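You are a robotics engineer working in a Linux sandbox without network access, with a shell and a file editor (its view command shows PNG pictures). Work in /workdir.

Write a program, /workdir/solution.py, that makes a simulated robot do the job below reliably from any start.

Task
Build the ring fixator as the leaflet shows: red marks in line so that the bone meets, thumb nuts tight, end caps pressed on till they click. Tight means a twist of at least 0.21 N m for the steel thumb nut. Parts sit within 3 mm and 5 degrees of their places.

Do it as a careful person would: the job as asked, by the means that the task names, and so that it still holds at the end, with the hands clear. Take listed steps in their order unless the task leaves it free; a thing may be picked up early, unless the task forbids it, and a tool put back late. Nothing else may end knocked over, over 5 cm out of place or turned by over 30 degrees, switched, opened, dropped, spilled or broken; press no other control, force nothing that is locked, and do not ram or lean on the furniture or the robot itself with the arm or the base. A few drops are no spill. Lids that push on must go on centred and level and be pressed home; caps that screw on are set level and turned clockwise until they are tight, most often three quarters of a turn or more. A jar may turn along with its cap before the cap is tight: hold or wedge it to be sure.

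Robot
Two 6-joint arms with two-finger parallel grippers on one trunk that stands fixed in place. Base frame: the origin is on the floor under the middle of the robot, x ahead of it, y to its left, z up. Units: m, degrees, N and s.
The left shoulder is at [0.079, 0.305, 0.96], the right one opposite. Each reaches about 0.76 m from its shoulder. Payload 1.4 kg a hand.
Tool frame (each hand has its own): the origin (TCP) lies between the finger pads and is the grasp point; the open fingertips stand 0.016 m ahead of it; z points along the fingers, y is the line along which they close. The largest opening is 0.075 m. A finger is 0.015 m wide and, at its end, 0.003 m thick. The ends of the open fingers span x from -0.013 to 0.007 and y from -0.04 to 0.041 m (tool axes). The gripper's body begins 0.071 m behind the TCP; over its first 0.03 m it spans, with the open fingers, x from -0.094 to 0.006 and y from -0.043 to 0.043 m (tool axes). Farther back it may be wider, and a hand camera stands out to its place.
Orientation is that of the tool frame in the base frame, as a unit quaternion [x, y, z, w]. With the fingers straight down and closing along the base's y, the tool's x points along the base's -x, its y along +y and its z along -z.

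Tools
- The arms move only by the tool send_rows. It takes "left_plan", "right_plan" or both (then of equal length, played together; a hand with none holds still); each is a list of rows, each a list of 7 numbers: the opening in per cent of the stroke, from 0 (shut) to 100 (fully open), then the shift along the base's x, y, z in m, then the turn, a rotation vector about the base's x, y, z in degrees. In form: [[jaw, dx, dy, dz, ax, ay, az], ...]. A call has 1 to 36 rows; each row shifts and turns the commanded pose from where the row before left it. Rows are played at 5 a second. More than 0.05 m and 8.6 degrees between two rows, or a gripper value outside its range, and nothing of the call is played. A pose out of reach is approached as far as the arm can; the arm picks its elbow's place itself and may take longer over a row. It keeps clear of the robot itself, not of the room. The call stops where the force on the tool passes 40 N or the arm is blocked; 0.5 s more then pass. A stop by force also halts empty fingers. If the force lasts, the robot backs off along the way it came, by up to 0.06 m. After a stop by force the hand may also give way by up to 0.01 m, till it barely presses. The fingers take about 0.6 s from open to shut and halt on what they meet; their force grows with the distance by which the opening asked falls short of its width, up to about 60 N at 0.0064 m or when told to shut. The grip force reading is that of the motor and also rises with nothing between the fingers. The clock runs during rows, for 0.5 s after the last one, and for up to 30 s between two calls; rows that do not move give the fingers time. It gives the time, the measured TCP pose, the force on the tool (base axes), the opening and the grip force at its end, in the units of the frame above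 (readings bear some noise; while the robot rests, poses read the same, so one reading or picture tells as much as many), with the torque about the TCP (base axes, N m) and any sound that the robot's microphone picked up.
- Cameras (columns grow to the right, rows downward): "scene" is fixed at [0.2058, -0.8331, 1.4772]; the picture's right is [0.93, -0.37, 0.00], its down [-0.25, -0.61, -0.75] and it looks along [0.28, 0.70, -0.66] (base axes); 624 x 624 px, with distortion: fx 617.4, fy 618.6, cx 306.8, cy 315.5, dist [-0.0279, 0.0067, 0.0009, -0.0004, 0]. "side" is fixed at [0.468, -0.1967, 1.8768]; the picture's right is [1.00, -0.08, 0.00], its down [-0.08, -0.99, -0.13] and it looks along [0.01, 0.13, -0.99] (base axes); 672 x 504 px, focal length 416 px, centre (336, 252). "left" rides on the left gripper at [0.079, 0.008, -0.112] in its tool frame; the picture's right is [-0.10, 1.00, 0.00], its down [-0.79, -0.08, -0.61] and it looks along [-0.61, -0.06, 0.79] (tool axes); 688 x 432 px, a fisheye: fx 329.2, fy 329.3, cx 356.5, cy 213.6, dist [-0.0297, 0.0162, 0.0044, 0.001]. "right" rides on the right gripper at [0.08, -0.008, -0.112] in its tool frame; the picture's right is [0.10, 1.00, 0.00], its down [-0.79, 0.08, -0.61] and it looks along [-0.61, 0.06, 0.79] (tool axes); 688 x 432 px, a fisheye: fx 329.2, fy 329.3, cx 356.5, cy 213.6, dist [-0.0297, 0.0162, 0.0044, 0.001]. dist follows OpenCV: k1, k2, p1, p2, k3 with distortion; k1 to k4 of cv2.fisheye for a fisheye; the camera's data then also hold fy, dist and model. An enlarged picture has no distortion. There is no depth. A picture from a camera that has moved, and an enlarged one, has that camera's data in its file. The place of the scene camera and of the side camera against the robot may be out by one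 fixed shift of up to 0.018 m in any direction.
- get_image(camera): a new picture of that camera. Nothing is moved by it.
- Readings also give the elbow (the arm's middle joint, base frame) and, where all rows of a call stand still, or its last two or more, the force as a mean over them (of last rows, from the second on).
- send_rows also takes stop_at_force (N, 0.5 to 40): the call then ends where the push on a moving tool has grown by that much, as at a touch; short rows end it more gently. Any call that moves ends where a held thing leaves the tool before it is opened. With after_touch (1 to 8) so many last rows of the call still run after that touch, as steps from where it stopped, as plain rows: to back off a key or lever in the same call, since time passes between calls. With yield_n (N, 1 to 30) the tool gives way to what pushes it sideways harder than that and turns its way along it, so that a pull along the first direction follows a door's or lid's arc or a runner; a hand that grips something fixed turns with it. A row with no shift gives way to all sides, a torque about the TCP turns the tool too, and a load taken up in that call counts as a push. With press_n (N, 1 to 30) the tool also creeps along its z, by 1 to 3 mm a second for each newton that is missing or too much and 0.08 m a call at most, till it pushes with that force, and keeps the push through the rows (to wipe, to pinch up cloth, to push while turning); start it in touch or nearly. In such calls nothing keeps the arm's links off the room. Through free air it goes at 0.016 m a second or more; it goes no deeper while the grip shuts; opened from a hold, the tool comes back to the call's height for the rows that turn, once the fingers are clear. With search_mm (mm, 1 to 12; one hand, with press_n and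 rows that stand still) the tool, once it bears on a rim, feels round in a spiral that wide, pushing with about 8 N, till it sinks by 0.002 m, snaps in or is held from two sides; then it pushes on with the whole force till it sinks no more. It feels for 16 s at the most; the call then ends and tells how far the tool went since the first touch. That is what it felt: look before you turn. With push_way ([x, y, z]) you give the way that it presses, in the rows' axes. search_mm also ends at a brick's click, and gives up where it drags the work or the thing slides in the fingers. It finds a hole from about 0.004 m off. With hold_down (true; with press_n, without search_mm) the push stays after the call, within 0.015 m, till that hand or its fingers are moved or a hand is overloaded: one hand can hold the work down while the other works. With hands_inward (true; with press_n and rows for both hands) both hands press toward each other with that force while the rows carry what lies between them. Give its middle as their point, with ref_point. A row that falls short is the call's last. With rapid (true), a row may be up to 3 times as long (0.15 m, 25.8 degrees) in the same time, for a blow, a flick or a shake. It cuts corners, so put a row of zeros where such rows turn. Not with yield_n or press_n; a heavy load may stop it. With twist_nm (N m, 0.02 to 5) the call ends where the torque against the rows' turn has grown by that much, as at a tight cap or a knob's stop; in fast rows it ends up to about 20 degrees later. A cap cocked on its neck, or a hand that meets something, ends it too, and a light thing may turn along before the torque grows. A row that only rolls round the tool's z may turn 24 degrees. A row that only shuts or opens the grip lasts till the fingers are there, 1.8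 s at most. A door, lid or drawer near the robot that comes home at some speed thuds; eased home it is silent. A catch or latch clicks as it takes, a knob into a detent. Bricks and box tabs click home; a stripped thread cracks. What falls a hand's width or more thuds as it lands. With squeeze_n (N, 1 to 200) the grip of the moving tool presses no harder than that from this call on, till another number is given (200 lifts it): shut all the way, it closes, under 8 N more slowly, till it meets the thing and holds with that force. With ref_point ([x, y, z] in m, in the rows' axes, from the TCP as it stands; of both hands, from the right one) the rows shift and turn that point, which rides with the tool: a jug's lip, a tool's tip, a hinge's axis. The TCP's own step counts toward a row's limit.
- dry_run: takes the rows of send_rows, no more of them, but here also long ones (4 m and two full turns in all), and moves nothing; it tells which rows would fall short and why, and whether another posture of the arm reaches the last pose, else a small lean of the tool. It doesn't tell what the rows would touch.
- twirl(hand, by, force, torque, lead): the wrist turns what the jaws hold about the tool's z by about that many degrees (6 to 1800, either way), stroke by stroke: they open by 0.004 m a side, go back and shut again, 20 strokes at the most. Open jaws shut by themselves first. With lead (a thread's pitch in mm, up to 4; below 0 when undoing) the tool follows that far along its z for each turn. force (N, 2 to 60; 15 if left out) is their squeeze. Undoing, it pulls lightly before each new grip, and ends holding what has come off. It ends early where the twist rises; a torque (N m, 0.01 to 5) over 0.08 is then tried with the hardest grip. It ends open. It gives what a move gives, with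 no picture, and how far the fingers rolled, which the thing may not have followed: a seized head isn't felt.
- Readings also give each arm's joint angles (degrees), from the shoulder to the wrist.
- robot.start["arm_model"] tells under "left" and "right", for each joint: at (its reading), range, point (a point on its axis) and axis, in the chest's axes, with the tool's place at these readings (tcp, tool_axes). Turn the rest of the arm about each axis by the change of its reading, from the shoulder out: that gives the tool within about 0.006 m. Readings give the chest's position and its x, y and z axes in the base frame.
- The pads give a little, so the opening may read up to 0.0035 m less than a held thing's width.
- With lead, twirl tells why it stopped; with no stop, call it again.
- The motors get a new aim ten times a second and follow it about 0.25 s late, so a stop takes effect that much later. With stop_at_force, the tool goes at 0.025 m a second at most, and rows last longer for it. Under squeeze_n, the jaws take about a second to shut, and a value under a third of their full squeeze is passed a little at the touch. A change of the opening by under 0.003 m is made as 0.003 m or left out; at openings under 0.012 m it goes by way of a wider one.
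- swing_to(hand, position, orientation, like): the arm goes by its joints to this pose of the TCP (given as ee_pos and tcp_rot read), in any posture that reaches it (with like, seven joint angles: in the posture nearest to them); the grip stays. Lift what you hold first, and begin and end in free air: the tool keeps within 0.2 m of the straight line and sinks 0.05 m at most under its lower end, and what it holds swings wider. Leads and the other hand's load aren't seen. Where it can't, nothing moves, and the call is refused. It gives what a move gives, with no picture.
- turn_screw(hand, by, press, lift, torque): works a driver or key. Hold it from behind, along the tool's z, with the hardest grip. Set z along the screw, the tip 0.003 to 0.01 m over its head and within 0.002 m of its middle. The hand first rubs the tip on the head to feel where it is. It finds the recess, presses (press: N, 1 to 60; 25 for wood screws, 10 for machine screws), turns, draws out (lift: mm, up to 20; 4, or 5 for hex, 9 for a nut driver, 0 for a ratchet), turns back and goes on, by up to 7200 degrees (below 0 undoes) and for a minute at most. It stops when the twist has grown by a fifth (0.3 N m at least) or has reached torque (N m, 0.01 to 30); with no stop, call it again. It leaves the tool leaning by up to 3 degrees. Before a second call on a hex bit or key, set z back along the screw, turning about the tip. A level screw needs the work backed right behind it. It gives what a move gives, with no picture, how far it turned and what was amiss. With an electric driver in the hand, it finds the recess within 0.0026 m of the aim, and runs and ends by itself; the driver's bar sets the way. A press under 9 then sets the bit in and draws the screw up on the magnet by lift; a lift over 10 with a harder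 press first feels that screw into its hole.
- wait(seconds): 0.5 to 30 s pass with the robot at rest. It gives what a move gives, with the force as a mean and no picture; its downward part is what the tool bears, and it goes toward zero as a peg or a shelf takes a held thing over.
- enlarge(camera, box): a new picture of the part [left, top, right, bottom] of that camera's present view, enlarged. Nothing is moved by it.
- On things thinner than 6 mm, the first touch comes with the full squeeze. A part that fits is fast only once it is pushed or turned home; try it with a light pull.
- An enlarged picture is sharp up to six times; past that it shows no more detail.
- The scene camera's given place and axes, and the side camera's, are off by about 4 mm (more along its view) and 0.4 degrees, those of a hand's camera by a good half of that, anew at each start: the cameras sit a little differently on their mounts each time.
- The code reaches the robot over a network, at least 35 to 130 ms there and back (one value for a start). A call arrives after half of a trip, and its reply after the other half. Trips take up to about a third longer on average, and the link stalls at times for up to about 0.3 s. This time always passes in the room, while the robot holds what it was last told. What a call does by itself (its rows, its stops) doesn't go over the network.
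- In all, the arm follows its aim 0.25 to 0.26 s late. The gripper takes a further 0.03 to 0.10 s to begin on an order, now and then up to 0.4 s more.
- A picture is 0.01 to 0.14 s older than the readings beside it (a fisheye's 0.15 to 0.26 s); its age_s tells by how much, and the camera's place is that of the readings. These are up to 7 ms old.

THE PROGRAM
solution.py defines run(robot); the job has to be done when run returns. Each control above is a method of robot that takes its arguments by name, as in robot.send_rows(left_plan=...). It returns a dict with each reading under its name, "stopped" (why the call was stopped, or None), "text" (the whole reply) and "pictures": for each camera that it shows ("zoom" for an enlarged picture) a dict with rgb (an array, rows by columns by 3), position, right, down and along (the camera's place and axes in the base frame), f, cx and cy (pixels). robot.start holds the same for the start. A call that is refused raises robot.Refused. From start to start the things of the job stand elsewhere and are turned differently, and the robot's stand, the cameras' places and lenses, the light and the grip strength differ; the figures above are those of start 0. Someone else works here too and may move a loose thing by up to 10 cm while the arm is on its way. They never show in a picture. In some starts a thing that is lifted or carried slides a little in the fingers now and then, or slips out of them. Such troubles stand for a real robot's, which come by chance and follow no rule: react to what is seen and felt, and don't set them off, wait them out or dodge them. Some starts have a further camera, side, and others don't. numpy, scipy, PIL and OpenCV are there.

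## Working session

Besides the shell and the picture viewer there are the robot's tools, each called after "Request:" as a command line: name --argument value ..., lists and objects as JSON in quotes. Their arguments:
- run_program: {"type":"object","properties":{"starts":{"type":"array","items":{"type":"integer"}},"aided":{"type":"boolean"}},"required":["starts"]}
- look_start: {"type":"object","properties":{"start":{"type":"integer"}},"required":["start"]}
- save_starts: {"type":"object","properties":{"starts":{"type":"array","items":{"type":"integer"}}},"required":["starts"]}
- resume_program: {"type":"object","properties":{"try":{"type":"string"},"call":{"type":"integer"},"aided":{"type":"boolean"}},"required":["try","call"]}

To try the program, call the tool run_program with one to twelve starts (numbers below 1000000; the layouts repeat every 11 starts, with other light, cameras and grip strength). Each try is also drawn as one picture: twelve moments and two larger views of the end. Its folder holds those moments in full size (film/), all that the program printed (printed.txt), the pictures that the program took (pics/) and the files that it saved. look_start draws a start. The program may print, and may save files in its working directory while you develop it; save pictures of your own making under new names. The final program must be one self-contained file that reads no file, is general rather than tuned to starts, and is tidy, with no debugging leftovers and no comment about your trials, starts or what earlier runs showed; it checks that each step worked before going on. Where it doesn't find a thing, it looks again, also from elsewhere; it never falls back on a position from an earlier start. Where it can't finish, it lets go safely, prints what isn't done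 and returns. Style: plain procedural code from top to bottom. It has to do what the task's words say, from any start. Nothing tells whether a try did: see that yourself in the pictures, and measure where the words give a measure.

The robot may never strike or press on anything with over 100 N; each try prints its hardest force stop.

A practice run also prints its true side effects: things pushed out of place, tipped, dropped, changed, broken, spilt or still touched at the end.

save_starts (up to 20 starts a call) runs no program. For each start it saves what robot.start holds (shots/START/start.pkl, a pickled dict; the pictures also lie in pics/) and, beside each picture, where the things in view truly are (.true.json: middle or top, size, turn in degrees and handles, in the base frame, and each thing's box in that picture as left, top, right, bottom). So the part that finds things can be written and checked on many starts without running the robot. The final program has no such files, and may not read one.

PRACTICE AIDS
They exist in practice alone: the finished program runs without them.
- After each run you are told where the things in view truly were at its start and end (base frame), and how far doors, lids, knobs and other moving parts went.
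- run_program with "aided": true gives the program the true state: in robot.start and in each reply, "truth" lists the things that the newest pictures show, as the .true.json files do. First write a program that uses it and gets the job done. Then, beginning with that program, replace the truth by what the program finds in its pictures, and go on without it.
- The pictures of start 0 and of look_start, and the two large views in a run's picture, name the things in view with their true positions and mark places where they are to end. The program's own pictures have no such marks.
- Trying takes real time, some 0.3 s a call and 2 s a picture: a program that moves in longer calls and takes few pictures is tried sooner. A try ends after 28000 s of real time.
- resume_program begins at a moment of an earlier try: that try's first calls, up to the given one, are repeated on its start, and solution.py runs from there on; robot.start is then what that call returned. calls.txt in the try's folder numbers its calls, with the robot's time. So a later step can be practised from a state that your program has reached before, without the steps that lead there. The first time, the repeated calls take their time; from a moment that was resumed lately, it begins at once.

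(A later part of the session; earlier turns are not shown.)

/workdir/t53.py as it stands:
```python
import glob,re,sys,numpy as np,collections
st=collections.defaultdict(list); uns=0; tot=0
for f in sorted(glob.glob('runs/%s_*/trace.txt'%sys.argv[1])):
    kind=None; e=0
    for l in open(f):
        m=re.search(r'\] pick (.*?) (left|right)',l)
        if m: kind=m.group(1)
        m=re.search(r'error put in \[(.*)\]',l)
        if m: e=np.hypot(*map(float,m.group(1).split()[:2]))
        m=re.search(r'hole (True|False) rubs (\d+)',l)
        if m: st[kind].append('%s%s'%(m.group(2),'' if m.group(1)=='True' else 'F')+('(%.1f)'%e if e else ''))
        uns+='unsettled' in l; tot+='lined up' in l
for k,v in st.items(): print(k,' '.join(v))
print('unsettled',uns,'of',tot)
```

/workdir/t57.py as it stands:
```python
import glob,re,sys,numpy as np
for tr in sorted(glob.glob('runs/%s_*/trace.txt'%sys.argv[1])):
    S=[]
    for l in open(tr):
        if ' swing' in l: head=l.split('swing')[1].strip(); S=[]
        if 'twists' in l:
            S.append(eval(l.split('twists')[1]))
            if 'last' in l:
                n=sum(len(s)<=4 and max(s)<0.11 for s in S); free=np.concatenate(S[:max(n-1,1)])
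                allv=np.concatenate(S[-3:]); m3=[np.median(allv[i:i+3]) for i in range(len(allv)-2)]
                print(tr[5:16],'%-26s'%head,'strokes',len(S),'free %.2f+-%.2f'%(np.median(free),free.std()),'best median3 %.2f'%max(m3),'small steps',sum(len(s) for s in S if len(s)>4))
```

```bash
cd /workdir && cat src/80_main.py; cat build.py; cat dbg.py
```

```text
# ---------------------------------------------------------------- setting parts aside

def free_spots(job, near):
    """The bare spots that are well clear of the fixator, the stands and wherever parts have been; the nearest first."""
    taken = [(job['base'], 0.14)] + [(T, 0.12) for T in job['stands']] + [(T, 0.055) for T in job['used']]
    spots = [upright([x, y, job['table']]) for x, y in sorted(job['bare'])]
    return sorted((spot for spot in spots if all(apart(spot, T) > r for T, r in taken)), key=lambda spot: apart(spot, near))[:30]


def standing_places(job, thing):
    """Where a part may be stood: a ring on an empty stand, any other on the table."""
    if 'ring' not in thing['kind']:
        return free_spots(job, thing['pose'])
    rings = [other['pose'] for other in job['things'] if 'ring' in other['kind'] and other is not thing and not other['placed']]
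    empty = [T for T in job['stands'] if all(apart(T, ring) > 0.14 for ring in rings)]
    return [T @ upright([0, 0, 0], a * DEG) for T in empty for a in (0, -30, 30, -60, 60, -90, 90, 180)]


def lying_places(job, thing):
    """Where a part may be laid, or tipped from upside down, so that it is easy to take it on from there, and what that will cost."""
    kind, part, points, places = thing['kind'], PARTS[thing['kind']], obstacles(job, thing), []
    for spot, a in itertools.product(free_spots(job, thing['pose']), np.arange(12) * np.pi / 6):
        lying, tipped = (leaning(spot[:3, 3] + UP * z, lean * DEG, a) @ upright(-UP * part['height'] / 2)
                         for z, lean in ((part['r'], 90), (part['r'] + 0.002, 110)))
        cost = min(gripping_costs(job, arm, kind, lying, 60 * DEG, points).min() for arm in job['arms'].values())
        places.append((tipped if is_plumb(thing['pose']) else lying, cost))
    return sorted(places, key=lambda place: place[1])[:12]


def set_down(job, arm, goal, heading):
    """Puts the held part down at goal."""
    thing, T = arm['load'], held_at(arm, goal, heading)
    job['site'] = T
    travel(job, arm, shifted(T, UP * (0.02 + PARTS[thing['kind']]['hang'])) @ inv(arm['held']))
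    with contextlib.suppress(Unseen):
        check_hold(job, arm)
    settle(job, arm, shifted(T, UP * 0.004) @ inv(arm['held']), 0.001, 0.002, 2)
    slide_down(job, arm, T, 0.004)
    thing['pose'] = pose(T[:3, :3], (tool(arm) @ arm['held'])[:3, 3])
    job['used'].append(thing['pose'])
    let_go(job, arm, PARTS[thing['kind']]['width'] + GAPE)


def put_aside(job, arm):
    """Stands the held part on a free spot; a ring, or a part that cannot be stood as it is held, goes back to where it was."""
    thing = arm['load']
    tilt, points = np.arctan2(-arm['held'][0, 2], -arm['held'][2, 2]), obstacles(job, thing)
    for T in ([] if 'ring' in thing['kind'] else free_spots(job, thing['pose'])) + [thing['pose']]:
        costs = gripping_costs(job, arm, thing['kind'], T, tilt, points)
        if costs.min() < 10:
            break
    set_down(job, arm, T, HEADINGS[costs.argmin()])


def way_to_stand(job, things, rod):
    """The easiest way to stand one of these things where a hand can take it on to its place, or None."""
    others = dict(job, things=[thing for thing in job['things'] if thing is not things[0]])
    ways = [(T, way_to_rod(others, [dict(things[0], pose=T)], rod)) for T in standing_places(job, things[0])]
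    return way_to_spot(job, things, [(T, way['cost']) for T, way in ways if way is not None])


def way_to_clear(job, things):
    """A way to get a toppled one of these things into the open, or else to get a neighbour out of the way, or None."""
    def gap(other):
        return min(apart(other['pose'], thing['pose']) for thing in things)

    others = [thing for thing in job['things'] if not thing['placed'] and 'ring' not in thing['kind'] and gap(thing) < 0.14]
    for thing in sorted(others, key=gap):
        if not is_upright(thing['pose']):
            way = way_to_spot(job, [thing], lying_places(job, thing))
        else:
            way = gap(thing) > 0 and way_to_spot(job, [thing], [(T, 0) for T in standing_places(job, thing)], TILTS)
        if way:
            return way
    return None


def empty_hands(job):
    """Leaves a held part on its rod if it is there, else puts it aside; opens hands that are shut."""
    for arm, _ in itertools.product(job['arms'].values(), range(3)):
        try:
            if arm['load'] is not None:
                T = tool(arm) @ arm['held']
                if apart(T, job['base']) > 0.07 or T[2, 3] > job['table'] + ROD_TOP - 0.004:
                    put_aside(job, arm)
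            if arm['jaw'] == 0:
                let_go(job, arm, arm['opening'] + GAPE)
        except Mishap as mishap:
            print('While freeing the hands, %s.' % mishap)


# ---------------------------------------------------------------- the job

def find_way(job, kind, rod):
    """A way to bring a part of this kind to its place; where there is no easy one, parts are first moved about on the table."""
    unsearched = list(FRONT_STRIP)
    if not loose(job, kind):
        survey(job, job['base'][:3, 3])
    for _ in range(8 if loose(job, kind) else 0):
        way = way_to_rod(job, loose(job, kind), rod)
        if way is not None and (way['cost'] <= EASY or rod is None):
            return way
        move = way_to_stand(job, loose(job, kind), rod)
        if way is not None and (move is None or move['cost'] > min(way['cost'], 1.5 * EASY)):
            return way
        move = move or way_to_clear(job, loose(job, kind))
        if move is None and not unsearched:
            break
        if move is None:
            while unsearched:
                look_over(job, np.r_[unsearched.pop(), job['table'] + 0.02], 0, 62)
        else:
            pick_up(job, move)
            set_down(job, move['arm'], move['goal'], move['place'])
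    raise Unfinished('no %s is to be found that can be brought to its place' % kind)


def recover(job, mishap):
    """Notes what has failed, and frees the hands; gives the place of the hand at the time."""
    print('Trying again: %s.' % mishap)
    job['failed'].append(tool(job['busy']))
    empty_hands(job)
    return job['failed'][-1]


def bring(job, kind, rod):
    """Gets a part of this kind on the rod; gives the way it came and how far over its seat it is."""
    for _ in range(12):
        way, hand = None, job['base']
        try:
            way = find_way(job, kind, rod)
            pick_up(job, way)
            put_on(job, way, rod)
        except Mishap as mishap:
            hand = recover(job, mishap)
        z = inspect(job, way['arm'], kind, rod, way['place']) if way is not None and apart(hand, job['base']) < 0.12 else None
        if z is not None:
            return way, z
        look_again(job, job['site'])
    raise Unfinished('no %s could be put on' % kind)


def press_home(job, thing, rod):
    """Takes hold of a part that is on its rod but not home, and pushes it down."""
    part, points, best = PARTS[thing['kind']], obstacles(job, thing), (np.inf,)
    for arm, tilt in itertools.product(job['arms'].values(), TILTS):
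        costs, drops = placing_costs(job, arm, thing['kind'], rod, tilt, points)
        costs = costs + 0.15 * abs(tilt / DEG - 35) + 1000 * drops
        if costs.min() < best[0]:
            best = costs.min(), arm, tilt, HEADINGS[costs.argmin()], drops[costs.argmin()]
    if best[0] == np.inf:
        raise Unfinished('the %s is stuck out of reach' % thing['kind'])
    _, arm, tilt, heading, drop = best
    grasp(job, dict(arm=arm, thing=thing, pick=heading, tilt=tilt, lower=0), EASE + 0.002)
    mouth = upright(np.r_[thing['pose'][:2, 3], job['table'] + ROD_TOP], yaw_of(thing['pose']))
    slide_down(job, arm, mouth, ROD_TOP - part['seat'] - drop - part.get('rest', 0))
    if thing['kind'] == 'end cap':
        thing['fast'] = press_cap(job, arm, mouth)
    let_go(job, arm, part['width'] + EASE)


def install(job, kind, rod):
    """Brings a part to its seat, makes it fast if it is a nut or cap, and sees that it is so."""
    way, z = bring(job, kind, rod)
    thing = way['thing']
    for _ in range(8):
        if z is None:
            break
        if z < 0.002 and thing['fast']:
            thing.update(placed=True, rod=rod, pose=seat_of(job, kind, rod))
            return
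        thing['pose'] = shifted(seat_of(job, kind, rod), UP * z)
        try:
            if kind == 'thumb nut' and z < PARTS[kind]['rest'] + 0.003:
                tighten(job, thing, rod)
            else:
                press_home(job, thing, rod)
        except Mishap as mishap:
            recover(job, mishap)
        z = inspect(job, way['arm'], kind, rod, way['place'])
    raise Unfinished('the %s does not go home' % kind)


def build(job, steps):
    for arm in job['arms'].values():
        calibrate(job, arm)
    survey(job, tool(job['arms']['right'])[:3, 3])
    while steps:
        install(job, *steps[0])
        steps.pop(0)


def run(robot):
    job = new_job(robot)
    steps = [(kind, rod) for kind in PARTS for rod in ([None] if 'ring' in kind else range(3))]
    try:
        build(job, steps)
        print('The fixator is built.')
    except (Unfinished, Mishap, robot.Refused) as trouble:
        print('Stopped: %s. Not done: %s.' % (trouble, ', '.join(kind for kind, _ in steps)))
        empty_hands(job)
    for arm in job['arms'].values():
        try:
            park(job, arm)
        except Mishap as mishap:
            print('While clearing the hands, %s.' % mishap)
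import glob,sys
def source(extra=(), skip=()):
    fs=[f for f in sorted(glob.glob('/workdir/src/[0-9]*.py')) if not any(s in f for s in skip)]
    return ''.join(open(f).read() for f in fs)+''.join('\n\n'+open('/workdir/'+e).read() for e in extra)
if __name__=='__main__':
    open('/workdir/solution.py','w').write(source(sys.argv[1:]))
import pickle, time, copy, traceback, sys, os
from PIL import Image
np.set_printoptions(precision=4, suppress=True, linewidth=200)
DBG = dict(n=0, log=[], clock=0, fits=[], job=None, depth=0, save='all')
class Spy:
    def __init__(s, robot): s._r = robot; s.start = robot.start; s.Refused = robot.Refused
    def __getattr__(s, name):
        f = getattr(s._r, name)
        def call(**kw):
            r = f(**kw); DBG['n'] += 1; DBG['clock'] = r.get('clock', DBG['clock'])
            DBG['log'].append((DBG['n'], name, kw, {k: v for k, v in r.items() if k not in ('pictures',)}))
            if 'truth' in r: DBG['truth'] = r['truth']
            if r.get('stopped'): say('STOPPED: %s' % r['stopped'])
            for l in r.get('text', '').split('\n'):
                if l.split(':')[0] not in r and l.strip() and 'joints allow' not in l and name not in ('get_image', 'enlarge'): say('TEXT ' + l[:200])
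            for k in r:
                if 'sound' in k or 'heard' in k or 'reach' in k: say('%s: %s' % (k.upper(), r[k]))
            return r
        return call
TRACE = open('trace.txt', 'w')
def say(*a): print('[%d %.0fs]' % (DBG['n'], DBG['clock']), *a, file=TRACE, flush=True)
def slim(job):
    j = {k: v for k, v in job.items() if k != 'robot'}; j = copy.deepcopy(j)
    for a in j['arms'].values(): a['lens'] = dict(a['lens'], rgb=np.zeros((432, 688, 0), np.uint8))
    return j
def keep(pic, tag, job=None, **extra):
    ok, jpg = cv2.imencode('.png', pic['rgb'], [cv2.IMWRITE_PNG_COMPRESSION, 3])
    pickle.dump((dict({k: v for k, v in pic.items() if k not in ('soft', 'field', 'rgb', 'covered')}, png=jpg, cov=cv2.imencode('.png', pic['covered'])[1]), slim(job) if job else None, extra), open('p_%s.pkl' % tag, 'wb'))
def checkpoint(job, tag):
    pickle.dump((DBG['n'], slim(job)), open('ck_%s.pkl' % tag, 'wb')); say('checkpoint', tag)
def save_log(): pickle.dump(DBG['log'], open('log.pkl', 'wb'))
def restore(robot, f):
    n, job = pickle.load(open(f, 'rb')); job['robot'] = Spy(robot); DBG['n'] = n; DBG['job'] = job
    for a in job['arms'].values(): a['lens'] = dict(a['lens'], rgb=np.zeros((432, 688, 3), np.uint8))
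    return job
def mm(v): return (np.asarray(v) * 1000).round(1)
def pp(T): x = untwist(T); return '%s mm %s deg' % (mm(x[:3]), (x[3:] / DEG).round(1))
def st(arm): return 'F %s Tq %s op %.1f' % (arm['force'], arm['torque'], arm['opening'] * 1000)
def hook(name, before=None, after=None):
    f = globals()[name]
    def g(*a, **k):
        state = before(*a, **k) if before else None
        try: r = f(*a, **k)
        except (Mishap, Unfinished) as e:
            if not getattr(e, 'told', 0): say('!! %s in %s: %s' % (type(e).__name__, name, e)); e.told = 1
            if after and name in ('locate', 'check_hold'): after(None, state, *a, **k)
            raise
        if after: after(r, state, *a, **k)
        return r
    globals()[name] = g
def fresh(*a, **k): DBG['fits'] = []
def shot(tag, fits=None, **extra):
    fits = DBG['fits'] if fits is None else fits
    if not fits: return 0
    pic, T, edges, share = max(fits, key=lambda f: f[3])
    X, uv, n = image_edges(pic, inv(pic['pose']) @ T, edges)
    keep(pic, '%04d_%s' % (DBG['n'], tag), DBG['job'], T=T, uv=uv, share=share, **extra)
    return round(float(share), 2)
hook('fit', after=lambda r, s, pics, T, edges, *a, **k: DBG['fits'].append((pics[0], r[0], edges, r[1])))
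hook('new_job', after=lambda r, s, robot: DBG.update(job=r))
hook('learn_errors', after=lambda r, s, job, arm, sightings, known: arm.update(sightings=sightings))
def cal_after(r, s, job, arm):
    rows = np.array([untwist(inv(true_pose(dict(arm, slack=sl), read)) @ job['base'] @ inv(C) @ inv(mount(arm))) for read, sl, C in arm['sightings']])
    x = arm['errors']; DBG['fits'] = []
    say('calibrated', arm['hand'], len(rows), 'rms', (rows.std(0) * ([1000] * 3 + [57.3] * 3)).round(2), 'off', (x[:6] / DEG).round(1), 'base', job['base'][:3, 3], round(yaw_of(job['base']) / DEG, 2))
hook('calibrate', after=cal_after)
hook('spot', after=lambda r, s, job, pic, c, half: (fresh(), keep(pic, '%04d_spot' % DBG['n'], job, centre=c), say('spot', c, [(t['kind'], round(float(t['share']), 2)) for t in r])))
hook('survey', after=lambda r, s, job, near: say('surveyed', all_known(job), [(t['kind'], t['pose'][:3, 3].round(3).tolist()) for t in job['things'] if not t['placed']]))
hook('locate', lambda job, arm, thing, m: (fresh(), thing['pose'])[1],
     lambda r, s, job, arm, thing, m: say(' locate', shot('locate', kind=thing['kind']), mm(thing['pose'][:3, 3] - s[:3, 3]), 'colour %.2f' % (colour_share(DBG['fits'][-1][0], thing['kind'], DBG['fits'][-1][1]) if DBG['fits'] else -1)))
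hook('check_hold', lambda job, arm: (fresh(), arm['held'])[1], lambda r, s, job, arm: say(' hold', shot('hold'), pp(inv(s) @ arm['held']), 'op', mm(arm['opening'])))
def frame_after(r, s, job, pic):
    say(' frame', shot('frame', DBG['fits'][:2]), None if r is None else mm(apply(r, UP * ROD_TOP) - apply(job['base'], UP * ROD_TOP))); fresh()
hook('sight_frame', fresh, frame_after)
hook('height_on_rod', None, lambda r, s, job, arm, kind, rod: say(' height', shot('height', DBG['fits'][-1:]), None if r is None else mm(r), 'colour %.2f' % colour_share(DBG['fits'][-1][0], kind, DBG['fits'][-1][1])))
hook('pick_up', lambda job, w: say('pick', w['thing']['kind'], w['arm']['hand'], w['thing']['pose'][:3, 3], 'tilt/pick/place/drop/cost', np.round([w['tilt'] / DEG, w['pick'] / DEG, w.get('place', 0) / DEG, w.get('drop', 0) * 1000, w.get('cost', 0)])),
     lambda r, s, job, w: say(' picked', st(w['arm'])))
hook('settle', after=lambda r, s, job, arm, T, *a: r or say(' unsettled', mm(T[:3, 3] - tool(arm)[:3, 3]), (arm['trim'] / DEG).round(2)))
hook('line_up', after=lambda r, s, job, way, rod: say(' lined up', pp(inv(r) @ tool(way['arm']) @ way['arm']['held'])))
hook('find_hole', lambda *a: DBG['n'], lambda r, s, job, arm, mouth: say(' hole', r, 'rubs', DBG['n'] - s - 1, mm(depth_on(arm, mouth))))
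hook('slide_down', after=lambda r, s, job, arm, mouth, depth: say(' slid', mm(depth_on(arm, mouth)), 'of', mm(depth), st(arm)))
hook('press_cap', lambda *a: DBG['n'], lambda r, s, job, arm, mouth: say(' cap', r, 'force', 2 + 3 * (DBG['n'] - s - 1), mm(depth_on(arm, mouth)), st(arm)))
hook('widest_swing', after=lambda r, s, *a: say(' swing', r[0]['hand'], np.round(np.array(r[1:]) / DEG)))
def swing_after(r, s, job, arm, p, tilt, first, last, push=0, rest=0):
    if push: DBG.setdefault('tw', []).append(float(arm['torque'][2]))
    elif DBG.get('tw'): say('  twists', DBG.pop('tw'))
hook('swing', after=swing_after)
hook('tighten', after=lambda r, s, *a: say('  last twists', DBG.pop('tw', None)))
for name in ('press_home', 'set_down', 'put_aside', 'look_again', 'empty_hands', 'recover'): hook(name, lambda *a, name=name: say('>>', name))
def way_text(w): return 'None' if not w else '%s %s lean %.0f tilt %.0f pick %.0f place %.0f drop %.0f cost %.1f goal %s lean %.0f' % (w['thing']['kind'], w['arm']['hand'], lean_of(w['start'])[0] / DEG, w['tilt'] / DEG, w['pick'] / DEG, w['place'] / DEG, w['drop'] * 1000, w['cost'], w['goal'][:3, 3].round(3), lean_of(w['goal'])[0] / DEG)
for name in ('way_to_stand', 'way_to_clear'): hook(name, None, lambda r, s, *a, name=name: say('>>', name, way_text(r)))
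hook('play'); hook('grasp'); hook('put_on'); hook('bring'); hook('find_way')
hook('install', lambda job, kind, rod: (checkpoint(job, '%s%s' % (kind.replace(' ', '_'), '' if rod is None else rod)), save_log()))
main = run
def run(robot):
    pickle.dump(robot.start, open('start.pkl', 'wb'))
    try: main(Spy(robot))
    except Exception: traceback.print_exc(file=TRACE); traceback.print_exc()
    print('calls', DBG['n'], 'clock', DBG['clock']); TRACE.flush()
    save_log()
def go_on(robot, ck):
    job = restore(robot, ck)
    steps = [(kind, rod) for kind in PARTS for rod in ([None] if 'ring' in kind else range(3))][sum(t['placed'] for t in job['things']):]
    return job, steps
```

Request:
run_program --starts '[78,80,81,89,90,91,92,93,94]'

```text
start 78: the program ran to its end; ended at 1626 s after 917 calls; force stops 0; side effects: none; picture: runs/033_start78/film.png
truly, at the start (base frame, m): fixator base middle [0.433, 0.2, 0.826], turned -90.0 degrees; blue fixator ring middle [0.449, 0.4, 0.788], turned -35.0 degrees; gold fixator ring middle [0.555, -0.011, 0.786], turned -161.0 degrees; long spacer middle [0.472, 0.578, 0.775], turned -94.0 degrees; short spacer middle [0.476, 0.632, 0.768], turned -94.0 degrees; steel collar middle [0.281, -0.145, 0.752], turned -89.0 degrees; long spacer middle [0.527, 0.574, 0.775], turned -94.0 degrees; short spacer middle [0.531, 0.628, 0.768], turned -94.0 degrees; steel collar middle [0.336, -0.144, 0.752], turned -89.0 degrees; long spacer middle [0.582, 0.57, 0.775], turned -94.0 degrees; short spacer middle [0.586, 0.624, 0.768], turned -94.0 degrees; steel collar middle [0.391, -0.143, 0.752], turned -89.0 degrees; steel thumb nut middle [0.282, -0.195, 0.755], turned -89.0 degrees; end cap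 middle [0.283, -0.245, 0.756], turned -89.0 degrees; steel thumb nut middle [0.337, -0.194, 0.755], turned -89.0 degrees; end cap middle [0.337, -0.244, 0.756], turned -89.0 degrees
truly, at the end (base frame, m): fixator base middle [0.433, 0.2, 0.826], turned -90.0 degrees; blue fixator ring middle [0.433, 0.2, 0.816], turned -90.0 degrees; gold fixator ring middle [0.433, 0.2, 0.875], turned -90.0 degrees; long spacer middle [0.493, 0.2, 0.841], turned -165.0 degrees; short spacer middle [0.493, 0.2, 0.788], turned -103.0 degrees; steel collar middle [0.402, 0.148, 0.879], turned -74.0 degrees; long spacer middle [0.403, 0.252, 0.841], turned -132.0 degrees; short spacer middle [0.403, 0.251, 0.788], turned -169.0 degrees; steel collar middle [0.403, 0.252, 0.879], turned -81.0 degrees; long spacer middle [0.403, 0.148, 0.841], turned -174.0 degrees; short spacer middle [0.403, 0.148, 0.788], turned 137.0 degrees; steel collar middle [0.493, 0.2, 0.879], turned -19.0 degrees; steel thumb nut middle [0.403, 0.148, 0.891], turned -107.0 degrees; end cap middle [0.403, 0.252, 0.911], turned -72.0 degrees; steel thumb nut middle [0.403, 0.252, 0.891], turned -100.0 degrees; end cap middle [0.493, 0.2, 0.911], turned -75.0 degrees
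Trying again: the part has slipped out of the fingers.
The fixator is built.
calls 917 clock 1625.8

start 80: the program ran to its end; ended at 1851 s after 1190 calls; force stops 0; side effects: none; picture: runs/033_start80/film.png
truly, at the start (base frame, m): fixator base middle [0.533, 0.0, 0.826], turned -90.0 degrees; blue fixator ring middle [0.601, 0.207, 0.788], turned -17.0 degrees; gold fixator ring middle [0.578, -0.231, 0.786], turned -172.0 degrees; long spacer middle [0.418, 0.349, 0.775], turned -75.0 degrees; short spacer middle [0.404, 0.402, 0.768], turned -75.0 degrees; steel collar middle [0.463, -0.381, 0.752], turned -84.0 degrees; long spacer middle [0.471, 0.363, 0.775], turned -75.0 degrees; short spacer middle [0.457, 0.416, 0.768], turned -75.0 degrees; steel collar middle [0.518, -0.375, 0.752], turned -84.0 degrees; long spacer middle [0.524, 0.378, 0.775], turned -75.0 degrees; short spacer middle [0.51, 0.431, 0.768], turned -75.0 degrees; steel collar middle [0.573, -0.37, 0.752], turned -84.0 degrees; steel thumb nut middle [0.468, -0.43, 0.755], turned -84.0 degrees; end cap middle [0.473, -0.48, 0.756], turned -84.0 degrees; steel thumb nut middle [0.523, -0.425, 0.755], turned -84.0 degrees; end cap middle [0.528, -0.475, 0.756], turned -84.0 degrees
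truly, at the end (base frame, m): fixator base middle [0.533, 0.0, 0.826], turned -90.0 degrees; blue fixator ring middle [0.534, 0.0, 0.816], turned -90.0 degrees; gold fixator ring middle [0.532, 0.0, 0.875], turned -90.0 degrees; long spacer middle [0.503, -0.052, 0.841], turned 180.0 degrees; short spacer middle [0.502, 0.051, 0.788], turned -178.0 degrees; steel collar middle [0.592, 0.0, 0.879], turned 22.0 degrees; long spacer middle [0.593, -0.001, 0.841], turned -52.0 degrees; short spacer middle [0.502, -0.053, 0.788], turned -61.0 degrees; steel collar middle [0.502, -0.052, 0.879], turned 19.0 degrees; long spacer middle [0.503, 0.052, 0.841], turned -71.0 degrees; short spacer middle [0.593, -0.001, 0.788], turned -99.0 degrees; steel collar middle [0.502, 0.052, 0.879], turned 14.0 degrees; steel thumb nut middle [0.502, -0.052, 0.891], turned -34.0 degrees; end cap middle [0.593, -0.001, 0.911], turned 42.0 degrees; steel thumb nut middle [0.503, 0.052, 0.891], turned -18.0 degrees; end cap middle [0.502, -0.052, 0.911], turned 0.0 degrees
Trying again: the right arm was stopped (stopped in row 7 (right hand): the held thing left the tool; the commanded pose is now the measured one).
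While freeing the hands, the part has slipped out of the fingers.
Trying again: the part has slipped out of the fingers.
The fixator is built.
calls 1190 clock 1851.4

start 81: the program ran to its end; ended at 2074 s after 1234 calls; force stops 0; side effects: none; picture: runs/033_start81/film.png
truly, at the start (base frame, m): fixator base middle [0.533, 0.0, 0.826], turned -90.0 degrees; blue fixator ring middle [0.657, 0.206, 0.788], turned -5.0 degrees; gold fixator ring middle [0.652, -0.21, 0.786], turned -166.0 degrees; long spacer middle [0.37, 0.297, 0.775], turned -111.0 degrees; short spacer middle [0.389, 0.348, 0.768], turned -111.0 degrees; steel collar middle [0.405, -0.37, 0.752], turned -86.0 degrees; long spacer middle [0.421, 0.277, 0.775], turned -111.0 degrees; short spacer middle [0.441, 0.328, 0.768], turned -111.0 degrees; steel collar middle [0.459, -0.367, 0.752], turned -86.0 degrees; long spacer middle [0.473, 0.257, 0.775], turned -111.0 degrees; short spacer middle [0.492, 0.309, 0.768], turned -111.0 degrees; steel collar middle [0.514, -0.363, 0.752], turned -86.0 degrees; steel thumb nut middle [0.408, -0.42, 0.755], turned -86.0 degrees; end cap middle [0.411, -0.47, 0.756], turned -86.0 degrees; steel thumb nut middle [0.463, -0.416, 0.755], turned -86.0 degrees; end cap middle [0.466, -0.466, 0.756], turned -86.0 degrees
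truly, at the end (base frame, m): fixator base middle [0.533, 0.0, 0.826], turned -90.0 degrees; blue fixator ring middle [0.533, 0.0, 0.816], turned -90.0 degrees; gold fixator ring middle [0.534, 0.0, 0.875], turned -91.0 degrees; long spacer middle [0.502, -0.052, 0.841], turned 144.0 degrees; short spacer middle [0.503, 0.052, 0.788], turned 144.0 degrees; steel collar middle [0.502, -0.052, 0.879], turned 7.0 degrees; long spacer middle [0.593, 0.0, 0.841], turned -162.0 degrees; short spacer middle [0.502, -0.052, 0.788], turned 142.0 degrees; steel collar middle [0.593, -0.001, 0.879], turned 21.0 degrees; long spacer middle [0.503, 0.052, 0.841], turned -46.0 degrees; short spacer middle [0.592, 0.0, 0.788], turned -69.0 degrees; steel collar middle [0.503, 0.052, 0.879], turned 29.0 degrees; steel thumb nut middle [0.503, -0.052, 0.891], turned -10.0 degrees; end cap middle [0.503, -0.052, 0.911], turned 31.0 degrees; steel thumb nut middle [0.503, 0.052, 0.891], turned 1.0 degrees; end cap middle [0.593, -0.001, 0.911], turned 39.0 degrees
Trying again: the part has slipped out of the fingers.
The fixator is built.
calls 1234 clock 2073.4

start 89: the program ran to its end; ended at 1676 s after 960 calls; force stops 0; side effects: none; picture: runs/033_start89/film.png
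truly, at the start (base frame, m): fixator base middle [0.433, 0.2, 0.826], turned -90.0 degrees; blue fixator ring middle [0.448, 0.4, 0.788], turned -35.0 degrees; gold fixator ring middle [0.555, -0.011, 0.786], turned -161.0 degrees; long spacer middle [0.472, 0.578, 0.775], turned -94.0 degrees; short spacer middle [0.476, 0.633, 0.768], turned -94.0 degrees; steel collar middle [0.281, -0.145, 0.752], turned -89.0 degrees; long spacer middle [0.527, 0.574, 0.775], turned -94.0 degrees; short spacer middle [0.531, 0.629, 0.768], turned -94.0 degrees; steel collar middle [0.336, -0.144, 0.752], turned -89.0 degrees; long spacer middle [0.582, 0.57, 0.775], turned -94.0 degrees; short spacer middle [0.586, 0.625, 0.768], turned -94.0 degrees; steel collar middle [0.391, -0.143, 0.752], turned -89.0 degrees; steel thumb nut middle [0.282, -0.195, 0.755], turned -89.0 degrees; end cap middle [0.283, -0.245, 0.756], turned -89.0 degrees; steel thumb nut middle [0.337, -0.194, 0.755], turned -89.0 degrees; end cap middle [0.338, -0.244, 0.756], turned -89.0 degrees
truly, at the end (base frame, m): fixator base middle [0.433, 0.2, 0.826], turned -90.0 degrees; blue fixator ring middle [0.434, 0.2, 0.816], turned -90.0 degrees; gold fixator ring middle [0.433, 0.2, 0.875], turned -90.0 degrees; long spacer middle [0.492, 0.2, 0.841], turned -162.0 degrees; short spacer middle [0.493, 0.2, 0.788], turned -134.0 degrees; steel collar middle [0.403, 0.148, 0.879], turned -66.0 degrees; long spacer middle [0.403, 0.252, 0.841], turned -134.0 degrees; short spacer middle [0.403, 0.253, 0.788], turned -173.0 degrees; steel collar middle [0.402, 0.252, 0.879], turned -72.0 degrees; long spacer middle [0.403, 0.148, 0.841], turned -177.0 degrees; short spacer middle [0.402, 0.148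, 0.788], turned -180.0 degrees; steel collar middle [0.492, 0.2, 0.879], turned -20.0 degrees; steel thumb nut middle [0.403, 0.148, 0.891], turned -107.0 degrees; end cap middle [0.403, 0.252, 0.911], turned -73.0 degrees; steel thumb nut middle [0.403, 0.252, 0.891], turned -77.0 degrees; end cap middle [0.493, 0.2, 0.911], turned -73.0 degrees
The fixator is built.
calls 960 clock 1675.6

start 90: the program ran to its end; ended at 2205 s after 1442 calls; force stops 0; side effects: none; picture: runs/033_start90/film.png
truly, at the start (base frame, m): fixator base middle [0.578, -0.054, 0.826], turned -90.0 degrees; blue fixator ring middle [0.62, 0.159, 0.788], turned -11.0 degrees; gold fixator ring middle [0.487, -0.275, 0.786], turned -178.0 degrees; long spacer middle [0.495, 0.304, 0.775], turned -56.0 degrees; short spacer middle [0.464, 0.35, 0.768], turned -56.0 degrees; steel collar middle [0.509, -0.398, 0.752], turned -95.0 degrees; long spacer middle [0.541, 0.335, 0.775], turned -56.0 degrees; short spacer middle [0.51, 0.38, 0.768], turned -56.0 degrees; steel collar middle [0.564, -0.402, 0.752], turned -95.0 degrees; long spacer middle [0.586, 0.366, 0.775], turned -56.0 degrees; short spacer middle [0.556, 0.411, 0.768], turned -56.0 degrees; steel collar middle [0.619, -0.407, 0.752], turned -95.0 degrees; steel thumb nut middle [0.505, -0.448, 0.755], turned -95.0 degrees; end cap middle [0.501, -0.498, 0.756], turned -95.0 degrees; steel thumb nut middle [0.56, -0.452, 0.755], turned -95.0 degrees; end cap middle [0.556, -0.502, 0.756], turned -95.0 degrees
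truly, at the end (base frame, m): fixator base middle [0.577, -0.054, 0.826], turned -90.0 degrees; blue fixator ring middle [0.579, -0.053, 0.816], turned -90.0 degrees; gold fixator ring middle [0.577, -0.054, 0.875], turned -90.0 degrees; long spacer middle [0.548, -0.002, 0.841], turned -59.0 degrees; short spacer middle [0.547, -0.105, 0.788], turned 164.0 degrees; steel collar middle [0.548, -0.001, 0.879], turned 23.0 degrees; long spacer middle [0.548, -0.105, 0.841], turned -39.0 degrees; short spacer middle [0.637, -0.053, 0.788], turned -77.0 degrees; steel collar middle [0.637, -0.054, 0.879], turned -62.0 degrees; long spacer middle [0.637, -0.053, 0.841], turned -56.0 degrees; short spacer middle [0.547, -0.001, 0.788], turned -39.0 degrees; steel collar middle [0.547, -0.105, 0.879], turned -21.0 degrees; steel thumb nut middle [0.548, -0.002, 0.891], turned -26.0 degrees; end cap middle [0.637, -0.054, 0.911], turned -20.0 degrees; steel thumb nut middle [0.547, -0.105, 0.891], turned -71.0 degrees; end cap middle [0.547, -0.105, 0.911], turned -27.0 degrees
Trying again: the part has slipped out of the fingers.
The fixator is built.
calls 1442 clock 2204.5

start 91: the program ran to its end; ended at 1929 s after 1188 calls; force stops 0; side effects: none; picture: runs/033_start91/film.png
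truly, at the start (base frame, m): fixator base middle [0.533, 0.0, 0.826], turned -90.0 degrees; blue fixator ring middle [0.601, 0.207, 0.788], turned -17.0 degrees; gold fixator ring middle [0.578, -0.231, 0.786], turned -172.0 degrees; long spacer middle [0.418, 0.349, 0.775], turned -75.0 degrees; short spacer middle [0.404, 0.402, 0.768], turned -75.0 degrees; steel collar middle [0.463, -0.381, 0.752], turned -84.0 degrees; long spacer middle [0.471, 0.363, 0.775], turned -75.0 degrees; short spacer middle [0.457, 0.416, 0.768], turned -75.0 degrees; steel collar middle [0.518, -0.375, 0.752], turned -84.0 degrees; long spacer middle [0.524, 0.378, 0.775], turned -75.0 degrees; short spacer middle [0.51, 0.431, 0.768], turned -75.0 degrees; steel collar middle [0.573, -0.37, 0.752], turned -84.0 degrees; steel thumb nut middle [0.468, -0.43, 0.755], turned -84.0 degrees; end cap middle [0.473, -0.48, 0.756], turned -84.0 degrees; steel thumb nut middle [0.523, -0.425, 0.755], turned -84.0 degrees; end cap middle [0.528, -0.475, 0.756], turned -84.0 degrees
truly, at the end (base frame, m): fixator base middle [0.533, 0.0, 0.826], turned -90.0 degrees; blue fixator ring middle [0.534, 0.0, 0.816], turned -90.0 degrees; gold fixator ring middle [0.533, 0.0, 0.875], turned -91.0 degrees; long spacer middle [0.503, 0.052, 0.841], turned 168.0 degrees; short spacer middle [0.503, -0.052, 0.788], turned 167.0 degrees; steel collar middle [0.503, -0.052, 0.879], turned 24.0 degrees; long spacer middle [0.503, -0.052, 0.841], turned -60.0 degrees; short spacer middle [0.503, 0.052, 0.788], turned -161.0 degrees; steel collar middle [0.593, 0.0, 0.879], turned 22.0 degrees; long spacer middle [0.593, -0.001, 0.841], turned -49.0 degrees; short spacer middle [0.593, -0.001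, 0.788], turned -99.0 degrees; steel collar middle [0.503, 0.052, 0.879], turned 18.0 degrees; steel thumb nut middle [0.503, -0.052, 0.891], turned -43.0 degrees; end cap middle [0.593, 0.0, 0.911], turned 42.0 degrees; steel thumb nut middle [0.503, 0.052, 0.891], turned 9.0 degrees; end cap middle [0.503, 0.052, 0.911], turned 46.0 degrees
Trying again: the part has slipped out of the fingers.
The fixator is built.
calls 1188 clock 1929.3

start 92: the program ran to its end; ended at 1775 s after 1129 calls; force stops 0; side effects: none; picture: runs/033_start92/film.png
truly, at the start (base frame, m): fixator base middle [0.533, 0.0, 0.826], turned -90.0 degrees; blue fixator ring middle [0.657, 0.206, 0.788], turned -5.0 degrees; gold fixator ring middle [0.652, -0.21, 0.786], turned -166.0 degrees; long spacer middle [0.37, 0.297, 0.775], turned -111.0 degrees; short spacer middle [0.389, 0.348, 0.768], turned -111.0 degrees; steel collar middle [0.405, -0.37, 0.752], turned -86.0 degrees; long spacer middle [0.421, 0.277, 0.775], turned -111.0 degrees; short spacer middle [0.441, 0.328, 0.768], turned -111.0 degrees; steel collar middle [0.459, -0.367, 0.752], turned -86.0 degrees; long spacer middle [0.473, 0.257, 0.775], turned -111.0 degrees; short spacer middle [0.492, 0.309, 0.768], turned -111.0 degrees; steel collar middle [0.514, -0.363, 0.752], turned -86.0 degrees; steel thumb nut middle [0.408, -0.42, 0.755], turned -86.0 degrees; end cap middle [0.411, -0.47, 0.756], turned -86.0 degrees; steel thumb nut middle [0.463, -0.416, 0.755], turned -86.0 degrees; end cap middle [0.466, -0.466, 0.756], turned -86.0 degrees
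truly, at the end (base frame, m): fixator base middle [0.533, 0.0, 0.826], turned -90.0 degrees; blue fixator ring middle [0.534, -0.001, 0.816], turned -91.0 degrees; gold fixator ring middle [0.533, -0.001, 0.875], turned -91.0 degrees; long spacer middle [0.503, -0.052, 0.841], turned -78.0 degrees; short spacer middle [0.503, 0.052, 0.788], turned 148.0 degrees; steel collar middle [0.502, -0.052, 0.879], turned 18.0 degrees; long spacer middle [0.593, -0.001, 0.841], turned -84.0 degrees; short spacer middle [0.502, -0.052, 0.788], turned -85.0 degrees; steel collar middle [0.593, -0.001, 0.879], turned 20.0 degrees; long spacer middle [0.504, 0.052, 0.841], turned -65.0 degrees; short spacer middle [0.593, -0.001, 0.788], turned -69.0 degrees; steel collar middle [0.503, 0.051, 0.879], turned 30.0 degrees; steel thumb nut middle [0.503, -0.052, 0.891], turned -11.0 degrees; end cap middle [0.503, -0.052, 0.911], turned 30.0 degrees; steel thumb nut middle [0.503, 0.052, 0.891], turned 2.0 degrees; end cap middle [0.593, -0.001, 0.911], turned 34.0 degrees
The fixator is built.
calls 1129 clock 1774.6

start 93: the program ran to its end; ended at 2175 s after 1379 calls; force stops 0; side effects: none; picture: runs/033_start93/film.png
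truly, at the start (base frame, m): fixator base middle [0.55, -0.004, 0.826], turned -88.0 degrees; blue fixator ring middle [0.548, 0.2, 0.788], turned -35.0 degrees; gold fixator ring middle [0.508, -0.207, 0.786], turned -160.0 degrees; long spacer middle [0.485, 0.394, 0.775], turned -105.0 degrees; short spacer middle [0.5, 0.447, 0.768], turned -105.0 degrees; steel collar middle [0.451, -0.356, 0.752], turned -93.0 degrees; long spacer middle [0.538, 0.379, 0.775], turned -105.0 degrees; short spacer middle [0.553, 0.432, 0.768], turned -105.0 degrees; steel collar middle [0.506, -0.359, 0.752], turned -93.0 degrees; long spacer middle [0.591, 0.365, 0.775], turned -105.0 degrees; short spacer middle [0.606, 0.418, 0.768], turned -105.0 degrees; steel collar middle [0.561, -0.361, 0.752], turned -93.0 degrees; steel thumb nut middle [0.449, -0.406, 0.755], turned -93.0 degrees; end cap middle [0.447, -0.456, 0.756], turned -93.0 degrees; steel thumb nut middle [0.504, -0.409, 0.755], turned -93.0 degrees; end cap middle [0.502, -0.459, 0.756], turned -93.0 degrees
truly, at the end (base frame, m): fixator base middle [0.55, -0.004, 0.826], turned -88.0 degrees; blue fixator ring middle [0.55, -0.004, 0.816], turned -88.0 degrees; gold fixator ring middle [0.549, -0.003, 0.875], turned -88.0 degrees; long spacer middle [0.61, -0.002, 0.841], turned -95.0 degrees; short spacer middle [0.61, -0.001, 0.788], turned -122.0 degrees; steel collar middle [0.521, -0.056, 0.879], turned 17.0 degrees; long spacer middle [0.521, -0.056, 0.841], turned -91.0 degrees; short spacer middle [0.518, 0.047, 0.788], turned -92.0 degrees; steel collar middle [0.61, -0.001, 0.879], turned -42.0 degrees; long spacer middle [0.518, 0.048, 0.841], turned -100.0 degrees; short spacer middle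 [0.521, -0.056, 0.788], turned -103.0 degrees; steel collar middle [0.518, 0.047, 0.879], turned 25.0 degrees; steel thumb nut middle [0.522, -0.057, 0.891], turned -44.0 degrees; end cap middle [0.61, -0.001, 0.911], turned 27.0 degrees; steel thumb nut middle [0.518, 0.047, 0.891], turned -5.0 degrees; end cap middle [0.518, 0.047, 0.911], turned 22.0 degrees
Trying again: the part has slipped out of the fingers.
Trying again: the end cap cannot be brought over its place.
The fixator is built.
calls 1379 clock 2175.4

start 94: the program ran to its end; ended at 1605 s after 994 calls; force stops 0; side effects: none; picture: runs/033_start94/film.png
truly, at the start (base frame, m): fixator base middle [0.483, 0.25, 0.826], turned -90.0 degrees; blue fixator ring middle [0.504, 0.447, 0.788], turned -9.0 degrees; gold fixator ring middle [0.525, 0.068, 0.786], turned -176.0 degrees; long spacer middle [0.512, 0.584, 0.775], turned -81.0 degrees; short spacer middle [0.503, 0.638, 0.768], turned -81.0 degrees; steel collar middle [0.414, -0.101, 0.752], turned -122.0 degrees; long spacer middle [0.566, 0.593, 0.775], turned -81.0 degrees; short spacer middle [0.557, 0.647, 0.768], turned -81.0 degrees; steel collar middle [0.461, -0.13, 0.752], turned -122.0 degrees; long spacer middle [0.621, 0.602, 0.775], turned -81.0 degrees; short spacer middle [0.612, 0.656, 0.768], turned -81.0 degrees; steel collar middle [0.508, -0.159, 0.752], turned -122.0 degrees; steel thumb nut middle [0.388, -0.143, 0.755], turned -122.0 degrees; end cap middle [0.361, -0.185, 0.756], turned -122.0 degrees; steel thumb nut middle [0.435, -0.172, 0.755], turned -122.0 degrees; end cap middle [0.408, -0.215, 0.756], turned -122.0 degrees
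truly, at the end (base frame, m): fixator base middle [0.483, 0.25, 0.826], turned -90.0 degrees; blue fixator ring middle [0.483, 0.249, 0.816], turned -90.0 degrees; gold fixator ring middle [0.482, 0.25, 0.875], turned -90.0 degrees; long spacer middle [0.543, 0.249, 0.841], turned -74.0 degrees; short spacer middle [0.543, 0.25, 0.788], turned -107.0 degrees; steel collar middle [0.542, 0.25, 0.879], turned -50.0 degrees; long spacer middle [0.453, 0.302, 0.841], turned -77.0 degrees; short spacer middle [0.453, 0.302, 0.788], turned -72.0 degrees; steel collar middle [0.453, 0.302, 0.879], turned -37.0 degrees; long spacer middle [0.453, 0.199, 0.841], turned -168.0 degrees; short spacer middle [0.452, 0.198, 0.788], turned -156.0 degrees; steel collar middle [0.453, 0.198, 0.879], turned -114.0 degrees; steel thumb nut middle [0.543, 0.25, 0.891], turned -95.0 degrees; end cap middle [0.543, 0.25, 0.911], turned -80.0 degrees; steel thumb nut middle [0.453, 0.302, 0.891], turned -152.0 degrees; end cap middle [0.453, 0.302, 0.911], turned -115.0 degrees
Trying again: the end cap is not where it was.
The fixator is built.
calls 994 clock 1604.7
```

```bash
cd /workdir && cp -r src old/src_v5 && python3 t53.py 033 2>&1 | tail -30; python3 t57.py 033 2>&1 | tail -40; grep "!!" runs/033_*/trace.txt | cut -c1-200
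```

```text
short spacer 0 0 0 0 0 0 0 0 0 0 0 0 0 1 1 0 0 1 0 0 0 0 0 0 0 0 0
blue ring 0 0 0 0 0 0 0 0 0
long spacer 0 0 0 0 0 0 0 0 0 1 4 2 0 0 0 0 0 0 0 0 0 1 0 0 0 0 0
gold ring 0 1 0 0 0 1 0 0 0
collar 0 0 0 0 0 0 0 0 0 0 0 0 3 0 0 0 0 0 0 0 0 0 0 0 0 0 7
thumb nut 1 0 0 0 0 0 0 0 0 0 0 0 0 0 0 0 0 0 0 0 1 0 0 0 6F 0 1 6F 0
end cap 0 1 1 1 0 0 0 0 0 0 0 1 1 1 0 0 0 0 0 0 0 0 0 3F 0 1 1 1
unsettled 95 of 156
033_start78 left [ 35.  61. -85.]      strokes 16 free 0.03+-0.03 best median3 0.33 small steps 36
033_start78 left [  15.   91. -103.]   strokes 12 free 0.05+-0.02 best median3 0.38 small steps 61
033_start78 left [  15.   67. -112.]   strokes 13 free 0.04+-0.02 best median3 0.35 small steps 0
033_start80 right [ 50.  25. -13.]     strokes 60 free 0.05+-0.03 best median3 0.35 small steps 19
033_start80 left [  45.   40. -100.]   strokes 17 free 0.04+-0.03 best median3 0.33 small steps 33
033_start80 right [ 50. 100. -40.]     strokes 16 free 0.04+-0.03 best median3 0.34 small steps 8
033_start81 right [40. 46.  5.]        strokes 55 free 0.04+-0.02 best median3 0.34 small steps 10
033_start81 left [ 60.  40. -97.]      strokes 18 free 0.04+-0.03 best median3 0.33 small steps 51
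033_start81 right [ 40. 100. -40.]     strokes 16 free 0.04+-0.02 best median3 0.35 small steps 10
033_start89 left [ 35.  61. -85.]      strokes 16 free 0.05+-0.02 best median3 0.36 small steps 23
033_start89 left [  15.   91. -106.]   strokes 12 free 0.02+-0.02 best median3 0.33 small steps 64
033_start89 left [  15.   67. -112.]   strokes 13 free 0.04+-0.02 best median3 0.35 small steps 0
033_start90 right [ 50.  25. -10.]     strokes 65 free 0.05+-0.02 best median3 0.42 small steps 9
033_start90 left [ 65.  31. -94.]      strokes 21 free 0.04+-0.03 best median3 0.32 small steps 115
033_start90 right [ 60.  91. -49.]     strokes 19 free 0.04+-0.02 best median3 0.31 small steps 125
033_start91 left [ 40. -11. -46.]      strokes 65 free 0.05+-0.02 best median3 0.33 small steps 0
033_start91 left [  45.   40. -100.]   strokes 17 free 0.05+-0.02 best median3 0.39 small steps 34
033_start91 right [ 50. 100. -40.]     strokes 17 free 0.03+-0.02 best median3 0.38 small steps 39
033_start92 right [40. 46.  5.]        strokes 55 free 0.05+-0.03 best median3 0.34 small steps 9
033_start92 left [ 60.  40. -97.]      strokes 17 free 0.04+-0.02 best median3 0.38 small steps 16
033_start92 right [ 40. 100. -40.]     strokes 16 free 0.04+-0.03 best median3 0.34 small steps 10
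033_start93 right [50. 25. -4.]        strokes 78 free 0.06+-0.02 best median3 0.36 small steps 21
033_start93 left [  50.   37. -100.]   strokes 17 free 0.04+-0.02 best median3 0.34 small steps 17
033_start93 right [ 50.  94. -40.]     strokes 18 free 0.04+-0.03 best median3 0.35 small steps 42
033_start94 left [ 35.  58. -70.]      strokes 18 free 0.05+-0.02 best median3 0.40 small steps 8
033_start94 left [ 30.  79. -79.]      strokes 15 free 0.04+-0.02 best median3 0.33 small steps 13
033_start94 left [ 35.  61. -91.]      strokes 15 free 0.04+-0.03 best median3 0.36 small steps 9
runs/033_start78/trace.txt:[129 219s] !! Mishap in play: the part has slipped out of the fingers
runs/033_start80/trace.txt:[320 489s] !! Mishap in play: the right arm was stopped (stopped in row 7 (right hand): the held thing left the tool; the commanded pose is now the measured one)
runs/033_start80/trace.txt:[321 492s] !! Mishap in play: the part has slipped out of the fingers
runs/033_start80/trace.txt:[746 1103s] !! Mishap in play: the part has slipped out of the fingers
runs/033_start81/trace.txt:[150 238s] !! Mishap in play: the part has slipped out of the fingers
runs/033_start90/trace.txt:[110 174s] !! Mishap in play: the part has slipped out of the fingers
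runs/033_start91/trace.txt:[730 1135s] !! Mishap in play: the part has slipped out of the fingers
runs/033_start93/trace.txt:[1166 1820s] !! Mishap in play: the part has slipped out of the fingers
runs/033_start93/trace.txt:[1267 2002s] !! Unseen in locate: the end cap is not where it was
runs/033_start93/trace.txt:[1315 2070s] !! Mishap in line_up: the end cap cannot be brought over its place
runs/033_start93/trace.txt:[1317 2078s] !! Unseen in check_hold: the end cap does not show in the fingers
runs/033_start94/trace.txt:[953 1538s] !! Unseen in locate: the end cap is not where it was
```

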